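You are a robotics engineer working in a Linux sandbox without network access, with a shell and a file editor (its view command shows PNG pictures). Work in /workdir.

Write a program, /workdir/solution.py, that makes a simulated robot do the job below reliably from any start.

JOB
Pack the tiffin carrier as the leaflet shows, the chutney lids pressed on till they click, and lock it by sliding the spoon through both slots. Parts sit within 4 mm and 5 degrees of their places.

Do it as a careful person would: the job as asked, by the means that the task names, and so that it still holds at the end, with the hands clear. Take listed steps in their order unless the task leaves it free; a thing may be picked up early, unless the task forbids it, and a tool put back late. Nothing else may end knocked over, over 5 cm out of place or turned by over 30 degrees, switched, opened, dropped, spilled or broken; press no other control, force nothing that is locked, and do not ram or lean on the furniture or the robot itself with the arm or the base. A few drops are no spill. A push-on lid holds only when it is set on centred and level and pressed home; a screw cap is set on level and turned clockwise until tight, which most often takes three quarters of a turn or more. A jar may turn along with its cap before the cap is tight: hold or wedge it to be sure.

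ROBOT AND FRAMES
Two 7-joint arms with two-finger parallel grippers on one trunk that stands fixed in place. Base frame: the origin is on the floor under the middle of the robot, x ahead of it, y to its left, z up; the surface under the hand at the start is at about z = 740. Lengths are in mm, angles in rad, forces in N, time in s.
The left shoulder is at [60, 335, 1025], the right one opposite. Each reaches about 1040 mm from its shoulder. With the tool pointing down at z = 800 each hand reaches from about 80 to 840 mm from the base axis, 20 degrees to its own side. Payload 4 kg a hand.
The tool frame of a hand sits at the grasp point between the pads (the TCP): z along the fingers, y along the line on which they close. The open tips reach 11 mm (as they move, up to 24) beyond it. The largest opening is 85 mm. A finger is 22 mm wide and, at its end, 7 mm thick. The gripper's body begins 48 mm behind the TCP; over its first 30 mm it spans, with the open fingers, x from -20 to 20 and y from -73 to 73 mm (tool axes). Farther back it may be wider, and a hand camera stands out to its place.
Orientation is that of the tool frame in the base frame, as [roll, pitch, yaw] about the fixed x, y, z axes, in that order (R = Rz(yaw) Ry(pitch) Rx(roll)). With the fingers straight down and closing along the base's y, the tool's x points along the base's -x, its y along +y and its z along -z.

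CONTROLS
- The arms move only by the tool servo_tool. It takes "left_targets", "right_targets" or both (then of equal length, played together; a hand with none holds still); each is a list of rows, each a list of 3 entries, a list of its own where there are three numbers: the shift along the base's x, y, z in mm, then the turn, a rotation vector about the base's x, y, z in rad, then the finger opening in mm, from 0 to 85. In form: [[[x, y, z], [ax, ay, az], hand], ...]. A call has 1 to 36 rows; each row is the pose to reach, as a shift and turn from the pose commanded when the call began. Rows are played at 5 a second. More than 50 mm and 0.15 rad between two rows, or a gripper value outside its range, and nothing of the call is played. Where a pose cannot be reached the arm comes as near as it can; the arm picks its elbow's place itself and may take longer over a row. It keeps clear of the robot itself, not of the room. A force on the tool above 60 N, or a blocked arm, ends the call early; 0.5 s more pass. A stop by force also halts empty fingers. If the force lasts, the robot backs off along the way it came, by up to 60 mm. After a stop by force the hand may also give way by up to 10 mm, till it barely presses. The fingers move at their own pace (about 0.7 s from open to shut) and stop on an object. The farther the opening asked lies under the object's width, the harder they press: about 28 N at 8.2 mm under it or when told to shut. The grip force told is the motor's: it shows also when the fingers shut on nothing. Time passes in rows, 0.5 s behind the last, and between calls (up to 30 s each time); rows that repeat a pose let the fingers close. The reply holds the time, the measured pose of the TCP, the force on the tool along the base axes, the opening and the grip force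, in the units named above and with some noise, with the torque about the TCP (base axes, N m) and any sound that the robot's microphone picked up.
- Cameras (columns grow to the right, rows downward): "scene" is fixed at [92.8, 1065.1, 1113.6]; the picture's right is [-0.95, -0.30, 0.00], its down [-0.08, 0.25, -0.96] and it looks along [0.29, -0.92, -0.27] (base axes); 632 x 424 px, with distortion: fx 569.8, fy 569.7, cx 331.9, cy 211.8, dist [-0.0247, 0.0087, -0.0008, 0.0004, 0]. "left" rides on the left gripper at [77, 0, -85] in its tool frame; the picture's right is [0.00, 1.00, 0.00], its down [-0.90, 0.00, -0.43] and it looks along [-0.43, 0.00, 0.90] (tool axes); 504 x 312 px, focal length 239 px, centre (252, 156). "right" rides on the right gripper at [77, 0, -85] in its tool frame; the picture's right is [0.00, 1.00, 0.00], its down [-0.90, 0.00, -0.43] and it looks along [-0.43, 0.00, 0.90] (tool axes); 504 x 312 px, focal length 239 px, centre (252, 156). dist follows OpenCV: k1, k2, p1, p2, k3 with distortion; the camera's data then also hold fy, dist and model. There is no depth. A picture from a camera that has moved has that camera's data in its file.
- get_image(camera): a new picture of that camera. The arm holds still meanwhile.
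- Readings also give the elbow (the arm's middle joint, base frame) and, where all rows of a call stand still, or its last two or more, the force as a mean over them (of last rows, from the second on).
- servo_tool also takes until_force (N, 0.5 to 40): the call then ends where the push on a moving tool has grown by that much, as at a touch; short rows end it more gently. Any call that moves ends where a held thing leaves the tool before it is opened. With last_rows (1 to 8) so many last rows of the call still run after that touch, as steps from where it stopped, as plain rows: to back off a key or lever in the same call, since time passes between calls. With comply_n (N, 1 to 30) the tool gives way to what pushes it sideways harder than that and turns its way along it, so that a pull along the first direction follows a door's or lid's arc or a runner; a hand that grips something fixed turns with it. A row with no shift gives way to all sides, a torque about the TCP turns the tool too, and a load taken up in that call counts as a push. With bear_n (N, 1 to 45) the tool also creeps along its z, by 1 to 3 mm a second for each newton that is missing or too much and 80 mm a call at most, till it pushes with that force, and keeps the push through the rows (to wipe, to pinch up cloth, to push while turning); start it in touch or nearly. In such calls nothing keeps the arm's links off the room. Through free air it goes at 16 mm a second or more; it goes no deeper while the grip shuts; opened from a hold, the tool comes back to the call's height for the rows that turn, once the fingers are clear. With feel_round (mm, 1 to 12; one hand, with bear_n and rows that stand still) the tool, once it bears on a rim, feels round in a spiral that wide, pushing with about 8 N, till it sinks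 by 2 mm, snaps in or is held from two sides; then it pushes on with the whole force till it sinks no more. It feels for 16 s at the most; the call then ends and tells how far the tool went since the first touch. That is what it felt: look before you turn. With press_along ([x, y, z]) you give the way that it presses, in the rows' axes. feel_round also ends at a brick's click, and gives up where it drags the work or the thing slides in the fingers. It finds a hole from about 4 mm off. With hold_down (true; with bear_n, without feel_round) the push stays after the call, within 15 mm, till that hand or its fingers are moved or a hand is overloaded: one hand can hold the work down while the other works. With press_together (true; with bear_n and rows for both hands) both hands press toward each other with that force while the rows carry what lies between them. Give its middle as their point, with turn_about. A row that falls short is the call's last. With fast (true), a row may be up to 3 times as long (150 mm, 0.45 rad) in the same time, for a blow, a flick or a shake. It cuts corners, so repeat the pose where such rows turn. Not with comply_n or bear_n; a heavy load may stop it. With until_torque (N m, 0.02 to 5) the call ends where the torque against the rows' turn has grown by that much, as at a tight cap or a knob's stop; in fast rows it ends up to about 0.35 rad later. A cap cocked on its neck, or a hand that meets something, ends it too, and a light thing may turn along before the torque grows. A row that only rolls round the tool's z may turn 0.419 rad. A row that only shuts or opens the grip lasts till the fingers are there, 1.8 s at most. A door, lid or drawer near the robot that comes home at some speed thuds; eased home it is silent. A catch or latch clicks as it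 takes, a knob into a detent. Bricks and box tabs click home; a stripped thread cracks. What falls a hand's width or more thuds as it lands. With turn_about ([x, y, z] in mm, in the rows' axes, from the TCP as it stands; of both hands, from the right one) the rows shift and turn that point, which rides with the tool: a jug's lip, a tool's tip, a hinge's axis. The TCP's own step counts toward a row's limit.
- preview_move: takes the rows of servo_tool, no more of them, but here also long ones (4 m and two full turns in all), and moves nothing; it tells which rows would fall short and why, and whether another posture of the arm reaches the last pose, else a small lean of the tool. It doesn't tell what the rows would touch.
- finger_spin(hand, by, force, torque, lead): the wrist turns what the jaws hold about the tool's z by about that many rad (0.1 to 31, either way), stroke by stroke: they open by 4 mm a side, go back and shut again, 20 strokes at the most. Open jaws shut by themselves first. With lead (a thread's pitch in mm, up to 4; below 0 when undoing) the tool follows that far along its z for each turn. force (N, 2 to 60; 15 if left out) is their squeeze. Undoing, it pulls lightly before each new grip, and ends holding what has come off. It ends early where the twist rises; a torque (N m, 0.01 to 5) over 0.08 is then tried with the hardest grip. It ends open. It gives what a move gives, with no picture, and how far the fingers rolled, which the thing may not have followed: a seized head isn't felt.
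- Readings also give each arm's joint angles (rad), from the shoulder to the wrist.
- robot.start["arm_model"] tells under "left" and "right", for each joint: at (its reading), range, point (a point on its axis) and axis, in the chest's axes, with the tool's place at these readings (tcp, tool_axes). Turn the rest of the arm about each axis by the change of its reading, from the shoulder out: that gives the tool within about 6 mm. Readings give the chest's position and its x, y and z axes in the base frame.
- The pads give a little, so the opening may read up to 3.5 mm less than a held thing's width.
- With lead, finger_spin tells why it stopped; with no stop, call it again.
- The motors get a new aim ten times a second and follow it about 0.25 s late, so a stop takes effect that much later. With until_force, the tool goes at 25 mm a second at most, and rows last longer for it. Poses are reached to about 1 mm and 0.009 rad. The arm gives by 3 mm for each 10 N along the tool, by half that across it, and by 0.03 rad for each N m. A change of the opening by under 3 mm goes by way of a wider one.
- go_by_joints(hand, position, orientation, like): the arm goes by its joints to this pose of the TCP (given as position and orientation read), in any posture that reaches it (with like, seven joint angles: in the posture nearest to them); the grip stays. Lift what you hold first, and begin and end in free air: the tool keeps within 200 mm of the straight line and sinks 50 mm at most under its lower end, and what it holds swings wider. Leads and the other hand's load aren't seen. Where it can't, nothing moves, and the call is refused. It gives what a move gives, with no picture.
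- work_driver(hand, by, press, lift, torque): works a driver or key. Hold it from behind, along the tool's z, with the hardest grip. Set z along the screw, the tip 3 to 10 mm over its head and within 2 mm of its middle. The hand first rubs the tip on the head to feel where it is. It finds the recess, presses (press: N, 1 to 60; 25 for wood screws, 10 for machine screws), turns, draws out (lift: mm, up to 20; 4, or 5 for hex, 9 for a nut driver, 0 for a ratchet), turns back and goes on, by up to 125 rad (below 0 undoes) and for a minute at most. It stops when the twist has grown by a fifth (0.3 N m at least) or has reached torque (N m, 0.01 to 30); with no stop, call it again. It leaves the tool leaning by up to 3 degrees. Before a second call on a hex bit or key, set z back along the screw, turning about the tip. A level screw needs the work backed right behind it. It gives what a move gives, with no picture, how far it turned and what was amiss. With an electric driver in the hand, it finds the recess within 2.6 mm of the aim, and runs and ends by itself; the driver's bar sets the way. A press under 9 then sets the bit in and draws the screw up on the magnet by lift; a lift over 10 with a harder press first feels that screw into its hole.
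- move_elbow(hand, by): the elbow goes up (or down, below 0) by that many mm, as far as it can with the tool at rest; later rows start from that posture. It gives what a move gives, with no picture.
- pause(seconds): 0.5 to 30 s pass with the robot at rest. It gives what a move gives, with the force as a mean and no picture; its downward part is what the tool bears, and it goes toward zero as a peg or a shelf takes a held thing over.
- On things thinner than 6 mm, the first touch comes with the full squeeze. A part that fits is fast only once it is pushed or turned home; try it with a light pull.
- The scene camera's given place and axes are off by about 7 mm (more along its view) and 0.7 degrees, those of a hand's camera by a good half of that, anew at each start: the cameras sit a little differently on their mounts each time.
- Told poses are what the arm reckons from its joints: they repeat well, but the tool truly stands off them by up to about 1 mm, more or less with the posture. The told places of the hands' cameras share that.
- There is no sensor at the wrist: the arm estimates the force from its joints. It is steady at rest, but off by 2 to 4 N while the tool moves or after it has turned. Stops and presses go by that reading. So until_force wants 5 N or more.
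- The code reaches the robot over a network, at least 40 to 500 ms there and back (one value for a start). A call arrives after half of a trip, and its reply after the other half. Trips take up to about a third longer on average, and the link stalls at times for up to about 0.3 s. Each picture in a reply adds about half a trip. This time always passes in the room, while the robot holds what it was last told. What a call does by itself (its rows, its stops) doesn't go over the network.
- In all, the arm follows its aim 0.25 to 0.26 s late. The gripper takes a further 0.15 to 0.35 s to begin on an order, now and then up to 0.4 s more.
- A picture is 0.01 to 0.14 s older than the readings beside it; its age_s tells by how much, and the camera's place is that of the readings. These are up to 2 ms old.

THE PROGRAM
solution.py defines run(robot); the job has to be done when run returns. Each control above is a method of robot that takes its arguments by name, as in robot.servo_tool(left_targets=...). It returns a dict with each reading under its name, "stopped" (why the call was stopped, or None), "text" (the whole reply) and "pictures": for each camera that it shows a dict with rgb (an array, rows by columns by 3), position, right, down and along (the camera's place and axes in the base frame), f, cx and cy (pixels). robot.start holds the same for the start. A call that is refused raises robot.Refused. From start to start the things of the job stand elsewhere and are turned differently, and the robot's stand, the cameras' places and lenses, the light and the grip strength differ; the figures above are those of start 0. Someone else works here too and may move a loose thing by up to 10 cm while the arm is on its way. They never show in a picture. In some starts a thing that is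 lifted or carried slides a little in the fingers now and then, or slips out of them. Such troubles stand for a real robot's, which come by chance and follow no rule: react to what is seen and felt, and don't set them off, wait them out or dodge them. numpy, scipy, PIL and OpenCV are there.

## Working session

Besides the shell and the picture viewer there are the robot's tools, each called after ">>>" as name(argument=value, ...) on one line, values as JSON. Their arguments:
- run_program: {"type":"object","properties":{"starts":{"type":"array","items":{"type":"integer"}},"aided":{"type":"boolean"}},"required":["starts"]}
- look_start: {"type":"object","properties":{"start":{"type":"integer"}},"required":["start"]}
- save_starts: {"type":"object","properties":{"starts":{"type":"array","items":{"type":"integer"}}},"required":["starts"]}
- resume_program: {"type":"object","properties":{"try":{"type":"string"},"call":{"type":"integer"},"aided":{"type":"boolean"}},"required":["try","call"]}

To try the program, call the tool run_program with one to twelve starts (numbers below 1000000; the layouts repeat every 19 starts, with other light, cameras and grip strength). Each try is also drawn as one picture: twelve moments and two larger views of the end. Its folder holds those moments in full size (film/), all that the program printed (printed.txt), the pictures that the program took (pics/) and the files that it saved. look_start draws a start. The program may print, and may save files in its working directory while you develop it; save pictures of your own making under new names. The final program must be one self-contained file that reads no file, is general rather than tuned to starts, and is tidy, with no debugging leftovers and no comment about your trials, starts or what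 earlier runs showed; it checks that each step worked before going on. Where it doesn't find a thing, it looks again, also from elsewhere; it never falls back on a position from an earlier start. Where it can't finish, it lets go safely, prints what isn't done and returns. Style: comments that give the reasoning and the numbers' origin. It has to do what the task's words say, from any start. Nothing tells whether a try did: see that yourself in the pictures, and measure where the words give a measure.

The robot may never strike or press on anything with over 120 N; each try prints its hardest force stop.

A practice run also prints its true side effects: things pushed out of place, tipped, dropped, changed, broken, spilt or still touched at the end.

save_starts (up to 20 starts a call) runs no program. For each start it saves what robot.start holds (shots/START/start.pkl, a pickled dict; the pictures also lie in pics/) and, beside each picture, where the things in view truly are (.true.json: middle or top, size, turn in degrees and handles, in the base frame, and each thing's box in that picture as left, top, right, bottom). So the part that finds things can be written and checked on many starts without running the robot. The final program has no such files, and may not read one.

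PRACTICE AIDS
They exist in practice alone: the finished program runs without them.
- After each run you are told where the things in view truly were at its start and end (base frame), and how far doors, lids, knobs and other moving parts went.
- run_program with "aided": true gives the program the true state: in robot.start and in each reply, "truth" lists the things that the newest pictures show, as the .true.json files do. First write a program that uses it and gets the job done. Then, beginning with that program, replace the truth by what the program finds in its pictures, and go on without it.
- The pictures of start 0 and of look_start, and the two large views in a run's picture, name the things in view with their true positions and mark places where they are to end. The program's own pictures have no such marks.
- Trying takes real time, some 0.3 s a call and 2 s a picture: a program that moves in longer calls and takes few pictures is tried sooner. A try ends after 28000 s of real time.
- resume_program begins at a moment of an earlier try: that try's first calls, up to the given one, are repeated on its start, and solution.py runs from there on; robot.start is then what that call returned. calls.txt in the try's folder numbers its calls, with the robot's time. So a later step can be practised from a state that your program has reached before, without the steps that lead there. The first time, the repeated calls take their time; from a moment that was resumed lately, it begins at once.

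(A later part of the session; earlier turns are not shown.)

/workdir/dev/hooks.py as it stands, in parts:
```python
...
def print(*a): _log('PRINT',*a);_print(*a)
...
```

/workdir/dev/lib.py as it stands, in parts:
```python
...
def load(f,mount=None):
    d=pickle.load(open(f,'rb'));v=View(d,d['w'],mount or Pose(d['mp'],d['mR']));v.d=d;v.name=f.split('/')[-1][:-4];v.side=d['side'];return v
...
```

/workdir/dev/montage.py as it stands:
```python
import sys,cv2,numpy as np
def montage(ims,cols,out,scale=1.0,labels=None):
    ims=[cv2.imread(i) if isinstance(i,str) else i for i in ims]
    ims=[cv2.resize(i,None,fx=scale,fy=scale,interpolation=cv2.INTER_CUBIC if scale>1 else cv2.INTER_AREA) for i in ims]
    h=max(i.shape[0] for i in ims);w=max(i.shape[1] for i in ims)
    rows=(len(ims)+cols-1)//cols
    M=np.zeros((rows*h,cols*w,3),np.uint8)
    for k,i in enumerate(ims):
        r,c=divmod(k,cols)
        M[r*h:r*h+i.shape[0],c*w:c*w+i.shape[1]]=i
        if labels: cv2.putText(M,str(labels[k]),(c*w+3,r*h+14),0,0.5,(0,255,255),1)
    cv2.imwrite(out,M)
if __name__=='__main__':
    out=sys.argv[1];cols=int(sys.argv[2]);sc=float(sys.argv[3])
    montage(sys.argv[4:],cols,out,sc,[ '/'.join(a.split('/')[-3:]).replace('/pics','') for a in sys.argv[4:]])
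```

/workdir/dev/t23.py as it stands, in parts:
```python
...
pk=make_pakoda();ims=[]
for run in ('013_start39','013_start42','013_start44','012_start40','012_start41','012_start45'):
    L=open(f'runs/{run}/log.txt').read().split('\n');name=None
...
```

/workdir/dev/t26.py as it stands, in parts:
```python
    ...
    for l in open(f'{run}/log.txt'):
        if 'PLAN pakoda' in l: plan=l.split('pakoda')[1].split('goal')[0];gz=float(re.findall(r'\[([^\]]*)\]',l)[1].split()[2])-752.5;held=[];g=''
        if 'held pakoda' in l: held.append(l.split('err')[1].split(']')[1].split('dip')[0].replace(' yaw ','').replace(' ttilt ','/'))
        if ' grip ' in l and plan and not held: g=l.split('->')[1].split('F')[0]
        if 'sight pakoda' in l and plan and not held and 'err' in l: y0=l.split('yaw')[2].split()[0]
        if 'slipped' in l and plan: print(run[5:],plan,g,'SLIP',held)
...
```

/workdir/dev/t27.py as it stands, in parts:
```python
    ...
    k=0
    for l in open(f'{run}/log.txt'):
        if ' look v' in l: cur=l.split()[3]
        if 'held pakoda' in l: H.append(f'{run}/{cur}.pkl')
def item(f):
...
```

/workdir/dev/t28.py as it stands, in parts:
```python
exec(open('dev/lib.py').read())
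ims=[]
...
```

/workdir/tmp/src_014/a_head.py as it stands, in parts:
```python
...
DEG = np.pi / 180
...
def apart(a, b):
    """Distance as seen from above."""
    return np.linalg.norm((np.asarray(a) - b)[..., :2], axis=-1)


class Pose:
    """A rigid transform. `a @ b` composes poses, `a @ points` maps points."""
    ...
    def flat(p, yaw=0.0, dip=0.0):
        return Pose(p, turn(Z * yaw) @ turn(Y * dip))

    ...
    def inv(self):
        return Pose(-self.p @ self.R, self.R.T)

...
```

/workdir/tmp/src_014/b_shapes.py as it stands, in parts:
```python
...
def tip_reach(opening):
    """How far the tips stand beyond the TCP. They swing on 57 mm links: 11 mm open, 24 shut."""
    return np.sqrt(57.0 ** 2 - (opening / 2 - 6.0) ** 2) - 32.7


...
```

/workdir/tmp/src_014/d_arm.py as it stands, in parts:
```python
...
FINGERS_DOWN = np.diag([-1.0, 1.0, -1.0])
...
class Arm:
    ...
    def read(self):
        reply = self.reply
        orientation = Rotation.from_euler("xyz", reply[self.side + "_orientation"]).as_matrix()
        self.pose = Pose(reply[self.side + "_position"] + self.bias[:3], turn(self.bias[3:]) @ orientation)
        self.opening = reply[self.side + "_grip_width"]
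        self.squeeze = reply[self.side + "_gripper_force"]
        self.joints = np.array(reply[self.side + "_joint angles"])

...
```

>>> run_program(starts=[1,2,4,5,6,8,11,12,13,16,17,18], aided=true)

```text
start 1: the program ran to its end; ended at 655 s after 392 calls; force stops 0; side effects: tiffin pakoda broken; picture: runs/014_start1/film.png
truly, at the start (base frame, mm): tiffin frame middle [488.0, 157.0, 845.0], turned -94.0 degrees; red-banded tin middle [524.0, 370.0, 772.0], turned -90.0 degrees; yellow-banded tin middle [374.0, 540.0, 772.0], turned -90.0 degrees; green-banded tin middle [374.0, 370.0, 772.0], turned -90.0 degrees; fried pakoda middle [341.0, 17.0, 756.0], turned -90.0 degrees; fried pakoda middle [399.0, -298.0, 752.0], turned 21.0 degrees; fried pakoda middle [277.0, 68.0, 752.0], turned 155.0 degrees; fried pakoda middle [369.0, -135.0, 756.0], turned -8.0 degrees; fried pakoda middle [312.0, 133.0, 752.0], turned 143.0 degrees; fried pakoda middle [274.0, -111.0, 752.0], turned -172.0 degrees; hard-boiled egg middle [416.0, -61.0, 764.0], turned -61.0 degrees; hard-boiled egg middle [667.0, -259.0, 760.0], turned 170.0 degrees; mint chutney pot middle [613.0, -131.0, 756.0], turned -123.0 degrees; tomato chutney pot middle [419.0, 17.0, 760.0], turned 115.0 degrees; tiffin lid middle [524.0, 540.0, 755.0], turned -90.0 degrees; locking spoon middle [551.0, -94.0, 757.0], turned -90.0 degrees
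truly, at the end (base frame, mm): tiffin frame middle [488.0, 157.0, 845.0], turned -94.0 degrees; red-banded tin middle [524.0, 370.0, 772.0], turned -90.0 degrees; yellow-banded tin middle [374.0, 540.0, 772.0], turned -90.0 degrees; green-banded tin middle [374.0, 370.0, 772.0], turned -90.0 degrees; fried pakoda middle [349.0, 14.0, 756.0], turned -85.0 degrees; fried pakoda middle [398.0, -297.0, 752.0], turned 8.0 degrees; fried pakoda middle [276.0, 65.0, 752.0], turned 159.0 degrees; fried pakoda middle [369.0, -135.0, 756.0], turned -8.0 degrees; fried pakoda middle [384.0, 141.0, 752.0], turned 146.0 degrees; fried pakoda middle [274.0, -111.0, 752.0], turned -172.0 degrees; hard-boiled egg middle [416.0, -61.0, 764.0], turned -61.0 degrees; hard-boiled egg middle [667.0, -259.0, 760.0], turned 170.0 degrees; mint chutney pot middle [613.0, -131.0, 756.0], turned -123.0 degrees; tomato chutney pot middle [419.0, 17.0, 760.0], turned 115.0 degrees; tiffin lid middle [524.0, 540.0, 755.0], turned -90.0 degrees; locking spoon middle [551.0, -94.0, 757.0], turned -90.0 degrees
sim 655.3 real 1042 pics 52

start 2: the program ran to its end; ended at 866 s after 509 calls; force stops 0; side effects: tiffin pakoda on the floor; tiffin pakoda broken; picture: runs/014_start2/film.png
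truly, at the start (base frame, mm): tiffin frame middle [459.0, 270.0, 845.0], turned -90.0 degrees; red-banded tin middle [505.0, 463.0, 772.0], turned -89.0 degrees; yellow-banded tin middle [352.0, 631.0, 772.0], turned -89.0 degrees; green-banded tin middle [355.0, 461.0, 772.0], turned -89.0 degrees; fried pakoda middle [251.0, 144.0, 752.0], turned -54.0 degrees; fried pakoda middle [305.0, -199.0, 752.0], turned 94.0 degrees; fried pakoda middle [572.0, 281.0, 752.0], turned 157.0 degrees; fried pakoda middle [322.0, 324.0, 752.0], turned 113.0 degrees; fried pakoda middle [403.0, 57.0, 756.0], turned 178.0 degrees; fried pakoda middle [349.0, 7.0, 756.0], turned 155.0 degrees; hard-boiled egg middle [574.0, -172.0, 760.0], turned -166.0 degrees; hard-boiled egg middle [480.0, 43.0, 764.0], turned -137.0 degrees; mint chutney pot middle [273.0, 31.0, 756.0], turned -116.0 degrees; tomato chutney pot middle [308.0, 242.0, 756.0], turned 20.0 degrees; tiffin lid middle [502.0, 633.0, 755.0], turned -89.0 degrees; locking spoon middle [551.0, 6.0, 757.0], turned -90.0 degrees
truly, at the end (base frame, mm): tiffin frame middle [459.0, 270.0, 845.0], turned -90.0 degrees; red-banded tin middle [505.0, 463.0, 772.0], turned -89.0 degrees; yellow-banded tin middle [352.0, 631.0, 772.0], turned -89.0 degrees; green-banded tin middle [355.0, 461.0, 772.0], turned -89.0 degrees; fried pakoda middle [305.0, -200.0, 752.0], turned 96.0 degrees; fried pakoda middle [572.0, 281.0, 752.0], turned 157.0 degrees; fried pakoda middle [313.0, 322.0, 752.0], turned 106.0 degrees; fried pakoda middle [405.0, 54.0, 756.0], turned -179.0 degrees; fried pakoda middle [349.0, 7.0, 756.0], turned 155.0 degrees; hard-boiled egg middle [574.0, -172.0, 760.0], turned -166.0 degrees; hard-boiled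 egg middle [480.0, 43.0, 764.0], turned -137.0 degrees; mint chutney pot middle [273.0, 31.0, 756.0], turned -116.0 degrees; tomato chutney pot middle [308.0, 242.0, 756.0], turned 20.0 degrees; tiffin lid middle [502.0, 633.0, 755.0], turned -89.0 degrees; locking spoon middle [551.0, 6.0, 757.0], turned -90.0 degrees; green pot lid middle [425.0, -185.0, 745.0], turned 99.0 degrees
sim 866.0 real 1309 pics 66

start 4: the program ran to its end; ended at 578 s after 320 calls; force stops 0; side effects: tiffin pakoda on the floor; tiffin pakoda broken; tiffin pakoda broken; picture: runs/014_start4/film.png
truly, at the start (base frame, mm): tiffin frame middle [420.0, 116.0, 845.0], turned -91.0 degrees; red-banded tin middle [470.0, 310.0, 772.0], turned -90.0 degrees; yellow-banded tin middle [319.0, 479.0, 772.0], turned -90.0 degrees; green-banded tin middle [320.0, 309.0, 772.0], turned -90.0 degrees; fried pakoda middle [223.0, 112.0, 752.0], turned 20.0 degrees; fried pakoda middle [369.0, -365.0, 752.0], turned -179.0 degrees; fried pakoda middle [235.0, 172.0, 752.0], turned 166.0 degrees; fried pakoda middle [541.0, 27.0, 752.0], turned -108.0 degrees; fried pakoda middle [280.0, 90.0, 752.0], turned -91.0 degrees; fried pakoda middle [578.0, -139.0, 752.0], turned -12.0 degrees; hard-boiled egg middle [229.0, -264.0, 760.0], turned -66.0 degrees; hard-boiled egg middle [445.0, -344.0, 760.0], turned -8.0 degrees; mint chutney pot middle [577.0, -214.0, 756.0], turned -55.0 degrees; tomato chutney pot middle [223.0, -107.0, 756.0], turned -163.0 degrees; tiffin lid middle [469.0, 480.0, 755.0], turned -90.0 degrees; locking spoon middle [501.0, -144.0, 757.0], turned -90.0 degrees
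truly, at the end (base frame, mm): tiffin frame middle [420.0, 116.0, 845.0], turned -91.0 degrees; red-banded tin middle [470.0, 310.0, 772.0], turned -90.0 degrees; yellow-banded tin middle [319.0, 479.0, 772.0], turned -90.0 degrees; green-banded tin middle [320.0, 309.0, 772.0], turned -90.0 degrees; fried pakoda middle [223.0, 119.0, 752.0], turned 15.0 degrees; fried pakoda middle [369.0, -367.0, 752.0], turned 175.0 degrees; fried pakoda middle [541.0, 27.0, 752.0], turned -108.0 degrees; fried pakoda middle [285.0, 87.0, 752.0], turned -105.0 degrees; fried pakoda middle [578.0, -139.0, 752.0], turned -12.0 degrees; hard-boiled egg middle [229.0, -264.0, 760.0], turned -66.0 degrees; hard-boiled egg middle [445.0, -344.0, 760.0], turned -8.0 degrees; mint chutney pot middle [577.0, -214.0, 756.0], turned -55.0 degrees; tomato chutney pot middle [223.0, -107.0, 756.0], turned -163.0 degrees; tiffin lid middle [469.0, 480.0, 755.0], turned -90.0 degrees; locking spoon middle [501.0, -144.0, 757.0], turned -90.0 degrees; green pot lid middle [438.0, -217.0, 749.0], turned -87.0 degrees
sim 577.7 real 921 pics 42

start 5: the program ran to its end; ended at 940 s after 613 calls; force stops 0; side effects: none; picture: runs/014_start5/film.png
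truly, at the start (base frame, mm): tiffin frame middle [573.0, 219.0, 845.0], turned -94.0 degrees; red-banded tin middle [574.0, 420.0, 772.0], turned -90.0 degrees; yellow-banded tin middle [424.0, 590.0, 772.0], turned -90.0 degrees; green-banded tin middle [424.0, 420.0, 772.0], turned -90.0 degrees; fried pakoda middle [402.0, 211.0, 752.0], turned -150.0 degrees; fried pakoda middle [471.0, -241.0, 752.0], turned 123.0 degrees; fried pakoda middle [383.0, 65.0, 756.0], turned -16.0 degrees; fried pakoda middle [476.0, -87.0, 756.0], turned 6.0 degrees; fried pakoda middle [331.0, 281.0, 752.0], turned 103.0 degrees; fried pakoda middle [465.0, 8.0, 756.0], turned 160.0 degrees; hard-boiled egg middle [679.0, -54.0, 760.0], turned -57.0 degrees; hard-boiled egg middle [361.0, -261.0, 760.0], turned 45.0 degrees; mint chutney pot middle [525.0, 78.0, 760.0], turned 146.0 degrees; tomato chutney pot middle [542.0, -239.0, 756.0], turned -2.0 degrees; tiffin lid middle [574.0, 590.0, 755.0], turned -90.0 degrees; locking spoon middle [601.0, -44.0, 757.0], turned -90.0 degrees
truly, at the end (base frame, mm): tiffin frame middle [573.0, 219.0, 845.0], turned -94.0 degrees; red-banded tin middle [574.0, 420.0, 772.0], turned -90.0 degrees; yellow-banded tin middle [424.0, 590.0, 772.0], turned -90.0 degrees; green-banded tin middle [424.0, 420.0, 772.0], turned -90.0 degrees; fried pakoda middle [396.0, 210.0, 752.0], turned -150.0 degrees; fried pakoda middle [454.0, -244.0, 752.0], turned 124.0 degrees; fried pakoda middle [383.0, 65.0, 756.0], turned -16.0 degrees; fried pakoda middle [476.0, -87.0, 756.0], turned 6.0 degrees; fried pakoda middle [326.0, 284.0, 752.0], turned 110.0 degrees; fried pakoda middle [395.0, 14.0, 756.0], turned 152.0 degrees; hard-boiled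 egg middle [679.0, -54.0, 760.0], turned -57.0 degrees; hard-boiled egg middle [361.0, -261.0, 760.0], turned 45.0 degrees; mint chutney pot middle [525.0, 78.0, 760.0], turned 146.0 degrees; tomato chutney pot middle [542.0, -239.0, 756.0], turned -2.0 degrees; tiffin lid middle [574.0, 590.0, 755.0], turned -90.0 degrees; locking spoon middle [601.0, -44.0, 757.0], turned -90.0 degrees
sim 940.1 real 1471 pics 80

start 6: the program ran to its end; ended at 1784 s after 910 calls; force stops 0; side effects: none; picture: runs/014_start6/film.png
truly, at the start (base frame, mm): tiffin frame middle [558.0, 176.0, 845.0], turned -95.0 degrees; red-banded tin middle [598.0, 365.0, 772.0], turned -91.0 degrees; yellow-banded tin middle [450.0, 537.0, 772.0], turned -91.0 degrees; green-banded tin middle [448.0, 367.0, 772.0], turned -91.0 degrees; fried pakoda middle [676.0, 178.0, 752.0], turned -8.0 degrees; fried pakoda middle [419.0, -6.0, 756.0], turned 71.0 degrees; fried pakoda middle [404.0, 91.0, 752.0], turned 84.0 degrees; fried pakoda middle [585.0, -68.0, 756.0], turned 48.0 degrees; fried pakoda middle [418.0, 222.0, 752.0], turned -138.0 degrees; fried pakoda middle [726.0, -138.0, 752.0], turned 78.0 degrees; hard-boiled egg middle [510.0, -185.0, 764.0], turned 99.0 degrees; hard-boiled egg middle [413.0, -268.0, 760.0], turned -117.0 degrees; mint chutney pot middle [356.0, -116.0, 756.0], turned 18.0 degrees; tomato chutney pot middle [504.0, -303.0, 756.0], turned -10.0 degrees; tiffin lid middle [600.0, 535.0, 755.0], turned -91.0 degrees; locking spoon middle [651.0, -93.0, 757.0], turned -90.0 degrees
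truly, at the end (base frame, mm): tiffin frame middle [558.0, 176.0, 845.0], turned -95.0 degrees; red-banded tin middle [598.0, 365.0, 772.0], turned -91.0 degrees; yellow-banded tin middle [450.0, 537.0, 772.0], turned -91.0 degrees; green-banded tin middle [448.0, 367.0, 772.0], turned -91.0 degrees; fried pakoda middle [674.0, 175.0, 752.0], turned -7.0 degrees; fried pakoda middle [419.0, -6.0, 756.0], turned 71.0 degrees; fried pakoda middle [404.0, 91.0, 752.0], turned 84.0 degrees; fried pakoda middle [583.0, -66.0, 756.0], turned 56.0 degrees; fried pakoda middle [421.0, 218.0, 752.0], turned -129.0 degrees; fried pakoda middle [726.0, -136.0, 752.0], turned 76.0 degrees; hard-boiled egg middle [510.0, -185.0, 764.0], turned 99.0 degrees; hard-boiled egg middle [413.0, -268.0, 760.0], turned -117.0 degrees; mint chutney pot middle [356.0, -116.0, 756.0], turned 18.0 degrees; tomato chutney pot middle [504.0, -303.0, 756.0], turned -10.0 degrees; tiffin lid middle [600.0, 535.0, 755.0], turned -91.0 degrees; locking spoon middle [651.0, -93.0, 757.0], turned -90.0 degrees
sim 1783.6 real 2390 pics 119

start 8: the program ran to its end; ended at 1414 s after 624 calls; force stops 0; side effects: none; picture: runs/014_start8/film.png
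truly, at the start (base frame, mm): tiffin frame middle [505.0, 52.0, 845.0], turned -90.0 degrees; red-banded tin middle [574.0, 270.0, 772.0], turned -90.0 degrees; yellow-banded tin middle [424.0, 440.0, 772.0], turned -90.0 degrees; green-banded tin middle [424.0, 270.0, 772.0], turned -90.0 degrees; fried pakoda middle [368.0, 52.0, 752.0], turned 25.0 degrees; fried pakoda middle [411.0, -73.0, 756.0], turned -78.0 degrees; fried pakoda middle [319.0, -197.0, 752.0], turned 92.0 degrees; fried pakoda middle [628.0, 29.0, 752.0], turned 106.0 degrees; fried pakoda middle [378.0, -8.0, 752.0], turned 65.0 degrees; fried pakoda middle [310.0, -115.0, 752.0], turned 41.0 degrees; hard-boiled egg middle [455.0, -406.0, 760.0], turned -113.0 degrees; hard-boiled egg middle [516.0, -319.0, 764.0], turned -6.0 degrees; mint chutney pot middle [537.0, -85.0, 760.0], turned -90.0 degrees; tomato chutney pot middle [674.0, -231.0, 756.0], turned -71.0 degrees; tiffin lid middle [574.0, 440.0, 755.0], turned -90.0 degrees; locking spoon middle [601.0, -193.0, 757.0], turned -90.0 degrees
truly, at the end (base frame, mm): tiffin frame middle [505.0, 52.0, 845.0], turned -90.0 degrees; red-banded tin middle [506.0, 53.0, 774.0], turned -89.0 degrees; yellow-banded tin middle [424.0, 440.0, 772.0], turned -90.0 degrees; green-banded tin middle [424.0, 270.0, 772.0], turned -90.0 degrees; fried pakoda middle [368.0, 50.0, 752.0], turned 26.0 degrees; fried pakoda middle [526.0, 15.0, 764.0], turned -61.0 degrees; fried pakoda middle [319.0, -197.0, 752.0], turned 92.0 degrees; fried pakoda middle [628.0, 29.0, 752.0], turned 106.0 degrees; fried pakoda middle [380.0, -10.0, 752.0], turned 73.0 degrees; fried pakoda middle [437.0, -27.0, 750.0], turned 178.0 degrees; hard-boiled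 egg middle [455.0, -406.0, 760.0], turned -113.0 degrees; hard-boiled egg middle [516.0, -319.0, 764.0], turned -6.0 degrees; mint chutney pot middle [537.0, -85.0, 760.0], turned -90.0 degrees; tomato chutney pot middle [674.0, -231.0, 756.0], turned -71.0 degrees; tiffin lid middle [574.0, 440.0, 755.0], turned -90.0 degrees; locking spoon middle [601.0, -193.0, 757.0], turned -90.0 degrees
the pakoda slipped out of the fingers
the fingers did not close on the pakoda
the frame is not where it was
the frame is not where it was
the frame is not where it was
the frame is not where it was
the frame is not where it was
the frame is not where it was
the frame is not where it was
Not done: pakodas in it, yellow tin on it, eggs in it, green tin on it, chutney pots in it, lid on the green pot, lid on the red pot, tiffin lid on top, spoon through the slots, spoon pushed home
sim 1413.5 real 2112 pics 108

start 11: the program ran to its end; ended at 1985 s after 1063 calls; force stops 0; side effects: none; picture: runs/014_start11/film.png
truly, at the start (base frame, mm): tiffin frame middle [411.0, 108.0, 845.0], turned -80.0 degrees; red-banded tin middle [456.0, 308.0, 772.0], turned -93.0 degrees; yellow-banded tin middle [316.0, 487.0, 772.0], turned -93.0 degrees; green-banded tin middle [306.0, 317.0, 772.0], turned -93.0 degrees; fried pakoda middle [252.0, 132.0, 752.0], turned -67.0 degrees; fried pakoda middle [529.0, 45.0, 752.0], turned 1.0 degrees; fried pakoda middle [577.0, -147.0, 752.0], turned 95.0 degrees; fried pakoda middle [289.0, -193.0, 756.0], turned 174.0 degrees; fried pakoda middle [353.0, -93.0, 756.0], turned 178.0 degrees; fried pakoda middle [287.0, -63.0, 756.0], turned -7.0 degrees; hard-boiled egg middle [567.0, -216.0, 760.0], turned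 168.0 degrees; hard-boiled egg middle [367.0, -242.0, 764.0], turned -90.0 degrees; mint chutney pot middle [552.0, -350.0, 756.0], turned 148.0 degrees; tomato chutney pot middle [425.0, -63.0, 760.0], turned -113.0 degrees; tiffin lid middle [465.0, 478.0, 755.0], turned -93.0 degrees; locking spoon middle [501.0, -143.0, 757.0], turned -90.0 degrees
truly, at the end (base frame, mm): tiffin frame middle [411.0, 108.0, 845.0], turned -80.0 degrees; red-banded tin middle [412.0, 107.0, 774.0], turned -79.0 degrees; yellow-banded tin middle [412.0, 108.0, 826.0], turned -80.0 degrees; green-banded tin middle [413.0, 110.0, 878.0], turned -80.0 degrees; tiffin lid middle [412.0, 108.0, 913.0], turned -80.0 degrees; locking spoon middle [414.0, 89.0, 925.0], turned -80.0 degrees; folded yellow t-shirt middle [433.0, -609.0, 770.0], turned -89.0 degrees; folded yellow t-shirt middle [437.0, -605.0, 750.0], turned -91.0 degrees; red tray middle [386.0, 398.0, 746.0], turned -93.0 degrees
the pakoda is not where it was
sim 1985.2 real 2904 pics 159

start 12: the program ran to its end; ended at 2211 s after 1054 calls; force stops 0; side effects: none; picture: runs/014_start12/film.png
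truly, at the start (base frame, mm): tiffin frame middle [401.0, 154.0, 845.0], turned 0.0 degrees; red-banded tin middle [524.0, 370.0, 772.0], turned -90.0 degrees; yellow-banded tin middle [374.0, 540.0, 772.0], turned -90.0 degrees; green-banded tin middle [374.0, 370.0, 772.0], turned -90.0 degrees; fried pakoda middle [294.0, 210.0, 752.0], turned -78.0 degrees; fried pakoda middle [549.0, 133.0, 752.0], turned 106.0 degrees; fried pakoda middle [284.0, -245.0, 752.0], turned 102.0 degrees; fried pakoda middle [378.0, -45.0, 756.0], turned 138.0 degrees; fried pakoda middle [562.0, 214.0, 752.0], turned 22.0 degrees; fried pakoda middle [270.0, -169.0, 752.0], turned -11.0 degrees; hard-boiled egg middle [727.0, -188.0, 760.0], turned 81.0 degrees; hard-boiled egg middle [275.0, -58.0, 760.0], turned -40.0 degrees; mint chutney pot middle [466.0, -30.0, 760.0], turned -173.0 degrees; tomato chutney pot middle [392.0, -311.0, 756.0], turned -22.0 degrees; tiffin lid middle [524.0, 540.0, 755.0], turned -90.0 degrees; locking spoon middle [551.0, -93.0, 757.0], turned -90.0 degrees
truly, at the end (base frame, mm): tiffin frame middle [401.0, 155.0, 845.0], turned -1.0 degrees; red-banded tin middle [403.0, 153.0, 774.0], turned 179.0 degrees; yellow-banded tin middle [402.0, 155.0, 826.0], turned 178.0 degrees; green-banded tin middle [402.0, 153.0, 878.0], turned 179.0 degrees; tiffin lid middle [401.0, 155.0, 913.0], turned 179.0 degrees; locking spoon middle [383.0, 154.0, 925.0], turned 178.0 degrees; folded yellow t-shirt middle [483.0, -559.0, 770.0], turned -89.0 degrees; folded yellow t-shirt middle [487.0, -555.0, 750.0], turned -91.0 degrees; red tray middle [449.0, 455.0, 746.0], turned -90.0 degrees
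the green pot is not where it was
the fingers met something above the spoon
sim 2210.4 real 3116 pics 163

start 13: the program ran to its end; ended at 2509 s after 1173 calls; force stops 0; side effects: none; picture: runs/014_start13/film.png
truly, at the start (base frame, mm): tiffin frame middle [412.0, 180.0, 845.0], turned -91.0 degrees; red-banded tin middle [514.0, 372.0, 772.0], turned -88.0 degrees; yellow-banded tin middle [358.0, 537.0, 772.0], turned -88.0 degrees; green-banded tin middle [364.0, 367.0, 772.0], turned -88.0 degrees; fried pakoda middle [575.0, 154.0, 752.0], turned 171.0 degrees; fried pakoda middle [392.0, 24.0, 756.0], turned -19.0 degrees; fried pakoda middle [465.0, -198.0, 756.0], turned 46.0 degrees; fried pakoda middle [384.0, -356.0, 752.0], turned -35.0 degrees; fried pakoda middle [294.0, 103.0, 752.0], turned -136.0 degrees; fried pakoda middle [679.0, -181.0, 752.0], turned -161.0 degrees; hard-boiled egg middle [456.0, 32.0, 764.0], turned 100.0 degrees; hard-boiled egg middle [620.0, -295.0, 760.0], turned 17.0 degrees; mint chutney pot middle [273.0, -5.0, 756.0], turned 28.0 degrees; tomato chutney pot middle [392.0, -136.0, 760.0], turned 70.0 degrees; tiffin lid middle [508.0, 542.0, 755.0], turned -88.0 degrees; locking spoon middle [551.0, -93.0, 757.0], turned -90.0 degrees
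truly, at the end (base frame, mm): tiffin frame middle [412.0, 180.0, 845.0], turned -91.0 degrees; red-banded tin middle [411.0, 178.0, 774.0], turned -91.0 degrees; yellow-banded tin middle [412.0, 180.0, 826.0], turned -91.0 degrees; green-banded tin middle [411.0, 181.0, 878.0], turned -91.0 degrees; tiffin lid middle [411.0, 179.0, 913.0], turned -91.0 degrees; locking spoon middle [411.0, 161.0, 925.0], turned -91.0 degrees; white tray middle [439.0, -95.0, 749.0], turned -90.0 degrees; leaflet middle [724.0, 170.0, 873.0], turned -90.0 degrees; red tray middle [436.0, 454.0, 746.0], turned -88.0 degrees
the pakoda is not where it was
the spoon can't be made out from the side
the spoon is not where it was
 in pack
    self.hands.retire()
    ~~~~~~~~~~~~~~~~~^^
  File "solution.py", line 1662, in retire
    self.get_clear()
    ~~~~~~~~~~~~~~^^
  File "solution.py", line 2228, in _clear
    if _S['t']>2300: raise RuntimeError('time')
                     ^^^^^^^^^^^^^^^^^^^^^^^^^^
RuntimeError: time

sim 2508.6 real 3672 pics 186

start 16: the program ran to its end; ended at 2417 s after 1131 calls; force stops 0; side effects: none; picture: runs/014_start16/film.png
truly, at the start (base frame, mm): tiffin frame middle [357.0, 70.0, 845.0], turned 78.0 degrees; red-banded tin middle [474.0, 270.0, 772.0], turned -90.0 degrees; yellow-banded tin middle [324.0, 440.0, 772.0], turned -90.0 degrees; green-banded tin middle [324.0, 270.0, 772.0], turned -90.0 degrees; fried pakoda middle [226.0, 65.0, 752.0], turned 173.0 degrees; fried pakoda middle [232.0, 5.0, 752.0], turned -25.0 degrees; fried pakoda middle [589.0, -215.0, 752.0], turned -44.0 degrees; fried pakoda middle [500.0, 129.0, 752.0], turned -122.0 degrees; fried pakoda middle [378.0, -393.0, 752.0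], turned 125.0 degrees; fried pakoda middle [469.0, -406.0, 752.0], turned 10.0 degrees; hard-boiled egg middle [254.0, -390.0, 760.0], turned -152.0 degrees; hard-boiled egg middle [366.0, -102.0, 764.0], turned 158.0 degrees; mint chutney pot middle [437.0, -85.0, 760.0], turned -90.0 degrees; tomato chutney pot middle [360.0, -174.0, 760.0], turned 115.0 degrees; tiffin lid middle [474.0, 440.0, 755.0], turned -90.0 degrees; locking spoon middle [501.0, -193.0, 757.0], turned -90.0 degrees
truly, at the end (base frame, mm): tiffin frame middle [358.0, 70.0, 845.0], turned 78.0 degrees; red-banded tin middle [359.0, 72.0, 774.0], turned -103.0 degrees; yellow-banded tin middle [358.0, 70.0, 826.0], turned -102.0 degrees; green-banded tin middle [359.0, 72.0, 878.0], turned -102.0 degrees; tiffin lid middle [359.0, 70.0, 913.0], turned -102.0 degrees; locking spoon middle [354.0, 52.0, 925.0], turned -102.0 degrees; leaflet middle [669.0, 72.0, 873.0], turned -90.0 degrees; white tray middle [389.0, -195.0, 749.0], turned -90.0 degrees; red tray middle [399.0, 355.0, 746.0], turned -90.0 degrees
the pakoda slipped out of the fingers
the pakoda slipped out of the fingers
the green tin is not where it was
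 in pack
    self.hands.retire()
    ~~~~~~~~~~~~~~~~~^^
  File "solution.py", line 1662, in retire
    self.get_clear()
    ~~~~~~~~~~~~~~^^
  File "solution.py", line 2228, in _clear
    if _S['t']>2300: raise RuntimeError('time')
                     ^^^^^^^^^^^^^^^^^^^^^^^^^^
RuntimeError: time

sim 2416.3 real 3639 pics 173

start 17: the program ran to its end; ended at 2337 s after 1093 calls; force stops 0; side effects: tiffin spoon is still touched; picture: runs/014_start17/film.png
truly, at the start (base frame, mm): tiffin frame middle [480.0, 153.0, 845.0], turned -85.0 degrees; red-banded tin middle [524.0, 374.0, 772.0], turned -89.0 degrees; yellow-banded tin middle [373.0, 543.0, 772.0], turned -89.0 degrees; green-banded tin middle [374.0, 373.0, 772.0], turned -89.0 degrees; fried pakoda middle [347.0, 157.0, 752.0], turned -153.0 degrees; fried pakoda middle [460.0, 27.0, 756.0], turned -132.0 degrees; fried pakoda middle [261.0, 73.0, 752.0], turned -49.0 degrees; fried pakoda middle [392.0, -131.0, 756.0], turned 142.0 degrees; fried pakoda middle [403.0, -43.0, 756.0], turned 178.0 degrees; fried pakoda middle [608.0, -64.0, 752.0], turned 96.0 degrees; hard-boiled egg middle [314.0, -310.0, 760.0], turned 134.0 degrees; hard-boiled egg middle [488.0, -295.0, 760.0], turned 40.0 degrees; mint chutney pot middle [403.0, -292.0, 756.0], turned -139.0 degrees; tomato chutney pot middle [331.0, 233.0, 756.0], turned 143.0 degrees; tiffin lid middle [523.0, 544.0, 755.0], turned -89.0 degrees; locking spoon middle [551.0, -94.0, 757.0], turned -90.0 degrees
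truly, at the end (base frame, mm): tiffin frame middle [480.0, 153.0, 845.0], turned -85.0 degrees; red-banded tin middle [480.0, 154.0, 774.0], turned -85.0 degrees; yellow-banded tin middle [480.0, 154.0, 826.0], turned -86.0 degrees; green-banded tin middle [480.0, 154.0, 878.0], turned -85.0 degrees; tiffin lid middle [479.0, 153.0, 913.0], turned -85.0 degrees; locking spoon middle [492.0, -57.0, 927.0], turned -87.0 degrees; white tray middle [439.0, -95.0, 749.0], turned -90.0 degrees; red tray middle [448.0, 459.0, 746.0], turned -89.0 degrees; leaflet middle [723.0, 198.0, 873.0], turned -90.0 degrees
the pakoda is not where it was
the pakoda slipped out of the fingers
no way to grip and place the green pot lid
the spoon can't be made out from the side
eps[0][1:])
    ~~~~~~~~~~~~^^^^^^^^^^^^^^^
  File "solution.py", line 2037, in attempt
    self.hands.get_clear()
    ~~~~~~~~~~~~~~~~~~~~^^
  File "solution.py", line 2228, in _clear
    if _S['t']>2300: raise RuntimeError('time')
                     ^^^^^^^^^^^^^^^^^^^^^^^^^^
RuntimeError: time

sim 2336.8 real 3475 pics 173

start 18: the program ran to its end; ended at 1803 s after 976 calls; force stops 0; side effects: none; picture: runs/014_start18/film.png
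truly, at the start (base frame, mm): tiffin frame middle [490.0, 54.0, 845.0], turned -93.0 degrees; red-banded tin middle [568.0, 270.0, 772.0], turned -89.0 degrees; yellow-banded tin middle [416.0, 438.0, 772.0], turned -89.0 degrees; green-banded tin middle [418.0, 268.0, 772.0], turned -89.0 degrees; fried pakoda middle [378.0, 99.0, 752.0], turned -177.0 degrees; fried pakoda middle [314.0, -268.0, 752.0], turned 87.0 degrees; fried pakoda middle [631.0, -442.0, 752.0], turned -139.0 degrees; fried pakoda middle [370.0, 13.0, 752.0], turned 19.0 degrees; fried pakoda middle [453.0, -143.0, 756.0], turned 178.0 degrees; fried pakoda middle [633.0, 2.0, 752.0], turned 39.0 degrees; hard-boiled egg middle [473.0, -301.0, 764.0], turned 101.0 degrees; hard-boiled egg middle [464.0, -465.0, 760.0], turned 150.0 degrees; mint chutney pot middle [471.0, -209.0, 760.0], turned 158.0 degrees; tomato chutney pot middle [670.0, -190.0, 756.0], turned 89.0 degrees; tiffin lid middle [566.0, 440.0, 755.0], turned -89.0 degrees; locking spoon middle [601.0, -193.0, 757.0], turned -90.0 degrees
truly, at the end (base frame, mm): tiffin frame middle [490.0, 54.0, 845.0], turned -93.0 degrees; red-banded tin middle [491.0, 54.0, 774.0], turned -93.0 degrees; yellow-banded tin middle [490.0, 54.0, 826.0], turned -94.0 degrees; green-banded tin middle [489.0, 54.0, 878.0], turned -93.0 degrees; tiffin lid middle [491.0, 53.0, 913.0], turned -93.0 degrees; locking spoon middle [488.0, 33.0, 925.0], turned -93.0 degrees; folded yellow t-shirt middle [534.0, -659.0, 770.0], turned -89.0 degrees; folded yellow t-shirt middle [537.0, -655.0, 750.0], turned -91.0 degrees; red tray middle [492.0, 354.0, 746.0], turned -89.0 degrees
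sim 1803.0 real 2751 pics 149
```

```bash
cd /workdir && cat > dev/t30.py <<'E'
import pickle,glob,numpy as np,collections
np.set_printoptions(precision=1,suppress=True,linewidth=200)
R=[]
for f in sorted(glob.glob('runs/014_*/trials.pkl')):
    for r in pickle.load(open(f,'rb')): r['run']=f[14:15];R.append(r)
w=lambda a:(a+180)%360-180
for r in R:
    r['rot']=w(r['held'][3]-np.degrees(np.arctan2(r['heldpose'][1][1,0],r['heldpose'][1][0,0])))
    if 'after' in r:
        y=np.radians(r['held'][3]);d=np.array(r['after'][:2])-r['held'][:2];r['b']=np.array([d[0]*np.cos(y)+d[1]*np.sin(y),-d[0]*np.sin(y)+d[1]*np.cos(y),w(r['after'][3]-r['held'][3])])
if __name__=='__main__':
  print(len(R),{(r['run'],r['arm'][0],round(float(r['touch'][0]),1),r['touch'][1]) for r in R if r['touch']})
  for r in R:
    if not r['holding'] or r['force']>17 or r['opening']<25.5: print(r['run'],r['part']%1000,r['side'],r['skew'],r['pitch'],r['edge'],'w%.1f cmd %.1f'%(r['w'],r['cmd']),r['opening'],r['force'],r['holding'],r['opening2'],r['h0'],r['h1'][2].round(1))
E
python dev/t30.py | head -40; grep -h -A12 TRIAL runs/014_start[12456]/log.txt | grep -E "Error|Trouble" | sort | uniq -c
```

```text
124 {('1', 'r', -0.5, 5.6), ('4', 'r', 0.1, 0.7), ('6', 'l', -0.1, 4.6), ('6', 'l', -0.5, 4.8), ('1', 'l', -0.3, 0.4), ('5', 'l', -0.2, 0.6), ('5', 'r', 0.7, -0.5), ('2', 'r', -0.3, 3.9), ('6', 'l', -0.3, 0.7), ('1', 'r', -0.1, 0.3), ('4', 'r', -0.0, 1.0), ('2', 'r', 0.2, -0.1), ('4', 'r', -0.3, 0.4), ('5', 'l', -0.3, 0.0), ('2', 'l', -0.4, -0.2)}
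1 840 0 20 0 7.5 w29.0 cmd 20.7 20.8 0.0 False 21.2 [-0.1 -0.5  1. ] 1.0
1 520 0 20 -22.5 4 w30.1 cmd 21.9 25.2 11.8 True 25.2 [-0.3 -0.4  0. ] 0.4
1 520 0 20 -22.5 4 w30.1 cmd 21.9 24.4 10.0 True 24.4 [-0.   0.2 -0.4] -0.4
1 520 180 0 0 7.5 w28.5 cmd 23.4 25.2 8.0 True 25.2 [-0.3 -0.2  0.3] 0.3
2 968 0 20 22.5 5.5 w29.7 cmd 22.2 25.2 12.9 True 25.2 [-0.3  0.2 -0.3] 0.3
4 472 0 -10 0 4 w29.7 cmd 23.2 26.0 17.1 True 26.0 [0.1 0.2 0.3] 0.3
5 920 180 20 0 4 w30.1 cmd 23.6 28.1 18.9 True 28.1 [ 0.1 -0.2 -0.8] -0.3
6 232 180 -20 0 7.5 w29.0 cmd 22.1 28.7 19.9 True 28.4 [-1.   0.2 -0.4] 0.5
6 232 180 -20 0 7.5 w29.0 cmd 22.1 28.7 19.8 True 28.7 [-0.2  0.2 -0.3] 0.5
     13     raise Trouble(f"the {self.side} hand did not get there: {stopped or 'it fell short'}")
      2 <run_path>.Trouble: the left hand did not get there: stopped in row 1 (left hand): the held thing left the tool; the commanded pose is now the measured one
      1 <run_path>.Trouble: the left hand did not get there: stopped in row 2 (left hand): the held thing left the tool; the commanded pose is now the measured one
      1 <run_path>.Trouble: the left hand did not get there: stopped in row 7 (left hand): the held thing left the tool; the commanded pose is now the measured one
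      1 <run_path>.Trouble: the right hand did not get there: stopped in row 1 (right hand): the held thing left the tool; the commanded pose is now the measured one
      1 <run_path>.Trouble: the right hand did not get there: stopped in row 2 (right hand): the held thing left the tool; the commanded pose is now the measured one
      2 <run_path>.Trouble: the right hand did not get there: stopped in row 3 (right hand): the held thing left the tool; the commanded pose is now the measured one
      1 <run_path>.Trouble: the right hand did not get there: stopped in row 4 (right hand): the held thing left the tool; the commanded pose is now the measured one
      4 <run_path>.Trouble: the right hand did not get there: stopped in row 7 (right hand): the held thing left the tool; the commanded pose is now the measured one
```

```bash
cd /workdir && cat > dev/t31.py <<'E'
import glob,re,sys,numpy as np,pickle
exec(open('dev/lib.py').read())
G=[]
for run in sorted(glob.glob('runs/01[34]_*')):
    if run[-8:] in('3_start3','_start38'): continue
    g=None;pak=False
    for l in open(f'{run}/log.txt'):
        if ' look v' in l:
            cur=l.split()[3]
            if 'hover' in cur: g=None;pak=False
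        if 'sight pakoda' in l and 'hover' in cur and 'err' in l:
            v=load(f'{run}/{cur}.pkl');p=np.array(re.findall(r'\[([^\]]*)\]',l)[0].split(),float);t=min([t for t in v.d['truth'] if 'pak' in t['name']],key=lambda t:apart(t['centre'],p))
            h=Pose.flat(p,t['yaw']*DEG).inv@v.tool;e=Rotation.from_matrix(h.R@FINGERS_DOWN.T).as_euler('ZYX')*[1,-1,1]/DEG
            g=dict(run=run[5:].replace('_start',':'),t=l.split()[0],yaw=e[0],pitch=e[1],steps=[],slip=None,z0=t['centre'][2]-12,R=h.R,h=h.p);G.append(g)
        if g and 'feel_to' in l and 'z' not in g: g['z']=float(l.split(' z ')[1].split()[0])
        if g and ' grip ' in l and 'z' in g and not g.get('done'): a=l.split();g['steps'].append((float(a[3]),float(a[5]),float(a[6])))
        if g and ' look v' in l and 'hover' not in cur: g['done']=1
        if g and ('left the tool' in l or 'slipped' in l) and not g['slip']: g['slip']=l.split()[0]+' '+' '.join(l.split()[5:7]);g['done']=1
G=[g for g in G if g['steps']]
for g in G:
    H=Pose([*g['h'][:2],g['z']-g['z0']],g['R']);tip=H@(0,0,tip_reach(28));ax=H.R[:,0];s=-(tip[:2]@ax[:2])/(ax[:2]@ax[:2]);g['edge']=tip[2]+s*ax[2]
pickle.dump(G,open('tmp/G.pkl','wb'))
for g in G:
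    if g['slip'] or max(s[2] for s in g['steps'])>17 or g['steps'][-1][2]<3: print(g['run'],g['t'],f"yaw {g['yaw']:.0f} p {g['pitch']:.0f} e {g['edge']:.1f}",*[f'{c}>{o}/{f:.0f}' for c,o,f in g['steps'][1:]],g['slip'])
print(len(G))
E
python dev/t31.py
```

```text
013:39 744s yaw -180 p -0 e 7.8 25.6>28.3/6 22.5>27.6/12 37.6>37.6/0 None
013:39 1242s yaw -87 p 0 e 6.9 29.4>32.0/6 26.3>31.6/12 41.6>41.6/0 None
013:42 415s yaw 6 p -22 e 6.6 25.8>28.4/4 22.7>27.7/11 425s row 7
013:42 1107s yaw 61 p 15 e 5.5 29.0>31.7/6 25.9>31.3/11 41.3>41.0/0 None
013:42 1156s yaw 3 p -0 e 7.4 25.6>27.4/3 22.5>26.6/9 1166s row 6
013:44 242s yaw 179 p -23 e 7.8 26.9>25.2/2 23.8>26.1/9 270s row 9
013:44 665s yaw -179 p 0 e 7.2 26.8>27.6/11 23.7>27.6/16 37.6>37.2/0 None
013:44 783s yaw 108 p -0 e 6.4 30.3>32.1/4 27.2>30.9/14 40.9>40.5/0 None
013:44 1078s yaw 178 p -15 e 6.4 27.5>27.9/2 24.4>26.7/11 1088s row 7
013:44 1185s yaw 2 p 15 e 4.7 28.1>28.8/1 25.0>27.6/10 37.3>37.5/0 None
014:1 159s yaw 17 p 0 e -2.0 26.9>27.2/0 23.8>24.1/0 20.7>20.8/0 None
014:1 238s yaw 12 p -22 e 4.0 28.1>28.9/15 245s row 1
014:1 426s yaw 154 p -0 e 5.9 27.7>26.0/28 24.6>26.8/8 None
014:1 448s yaw 175 p 22 e 3.7 27.7>27.9/0 24.6>24.1/30 457s row 3
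014:1 594s yaw -3 p -0 e 5.5 28.7>29.6/1 25.6>27.9/11 604s row 7
014:1 634s yaw 21 p 23 e 6.0 27.7>29.2/6 24.6>28.3/16 644s row 7
014:11 320s yaw 179 p -23 e 7.5 26.7>26.0/25 327s row 1
014:11 713s yaw -178 p -0 e 7.0 26.6>28.4/6 23.5>27.6/16 37.6>37.6/0 None
014:12 531s yaw 7 p 15 e 7.2 27.3>31.7/2 24.2>27.4/9 37.4>37.1/0 None
014:12 908s yaw 106 p 0 e 6.7 30.6>30.2/26 27.5>31.0/8 41.0>40.7/0 None
014:16 247s yaw -2 p -23 e 6.4 28.4>29.1/2 25.3>28.1/10 262s row 10
014:16 994s yaw -180 p 23 e 5.3 28.8>29.6/1 25.7>28.3/8 38.3>38.5/0 None
014:16 1047s yaw -178 p -0 e 7.0 28.3>28.9/1 25.2>27.6/9 1062s row 11
014:16 1223s yaw -88 p -15 e 7.1 28.8>32.5/11 42.5>42.1/0 None
014:17 461s yaw 1 p -23 e 6.7 28.1>26.7/27 25.0>27.5/11 None
014:17 666s yaw 175 p -23 e 6.5 27.8>28.4/1 24.7>27.3/10 681s row 6
014:17 955s yaw -0 p -23 e 8.0 28.1>26.4/28 25.0>27.3/8 None
014:17 1256s yaw 93 p -15 e 7.3 31.9>34.5/0 28.8>30.4/4 25.7>29.6/18 39.6>39.1/0 None
014:2 260s yaw 9 p 23 e 7.2 27.4>25.2/32 24.3>25.8/5 None
014:2 426s yaw -167 p -23 e 7.1 27.4>27.5/0 24.3>22.8/32 434s row 1
014:2 459s yaw -0 p -0 e -1.2 27.8>25.2/26 24.7>25.5/14 474s row 3
014:2 844s yaw 4 p 23 e 6.2 28.9>29.6/0 25.8>27.5/7 854s row 1
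014:4 196s yaw -17 p -0 e 6.7 28.7>29.2/20 25.6>26.5/9 205s row 4
014:4 254s yaw -0 p -0 e -1.6 28.2>31.3/2 25.1>27.9/10 272s row 7
014:4 486s yaw 25 p -22 e 6.4 28.8>27.3/30 25.7>24.8/32 495s row 2
014:4 515s yaw -9 p -0 e -1.8 29.4>29.6/0 26.3>26.9/2 23.2>26.0/17 None
014:4 551s yaw -16 p 0 e 6.9 28.7>29.2/0 25.6>27.5/10 561s row 7
014:5 184s yaw 7 p 22 e 5.7 29.0>28.8/0 25.9>27.7/6 194s row 2
014:5 894s yaw -155 p -0 e 3.1 29.8>29.9/0 26.7>28.8/4 23.6>28.1/19 None
014:5 918s yaw 172 p -23 e 2.9 29.3>29.5/0 26.2>28.1/6 927s row 7
014:6 280s yaw 25 p -23 e 5.8 25.4>28.7/9 22.3>28.4/14 294s row 1
014:6 1040s yaw 157 p -0 e 7.1 25.2>29.0/10 22.1>28.7/20 None
014:6 1232s yaw 156 p 0 e 7.2 25.2>29.0/10 22.1>28.7/20 None
014:6 1516s yaw -20 p 22 e 4.4 26.0>29.7/7 22.9>29.0/13 None
014:8 237s yaw -5 p -22 e 6.8 28.0>28.8/0 24.9>27.2/5 251s row 12
014:8 361s yaw -177 p -23 e 7.0 28.0>28.4/0 24.9>25.2/0 21.8>22.4/0 None
216
```

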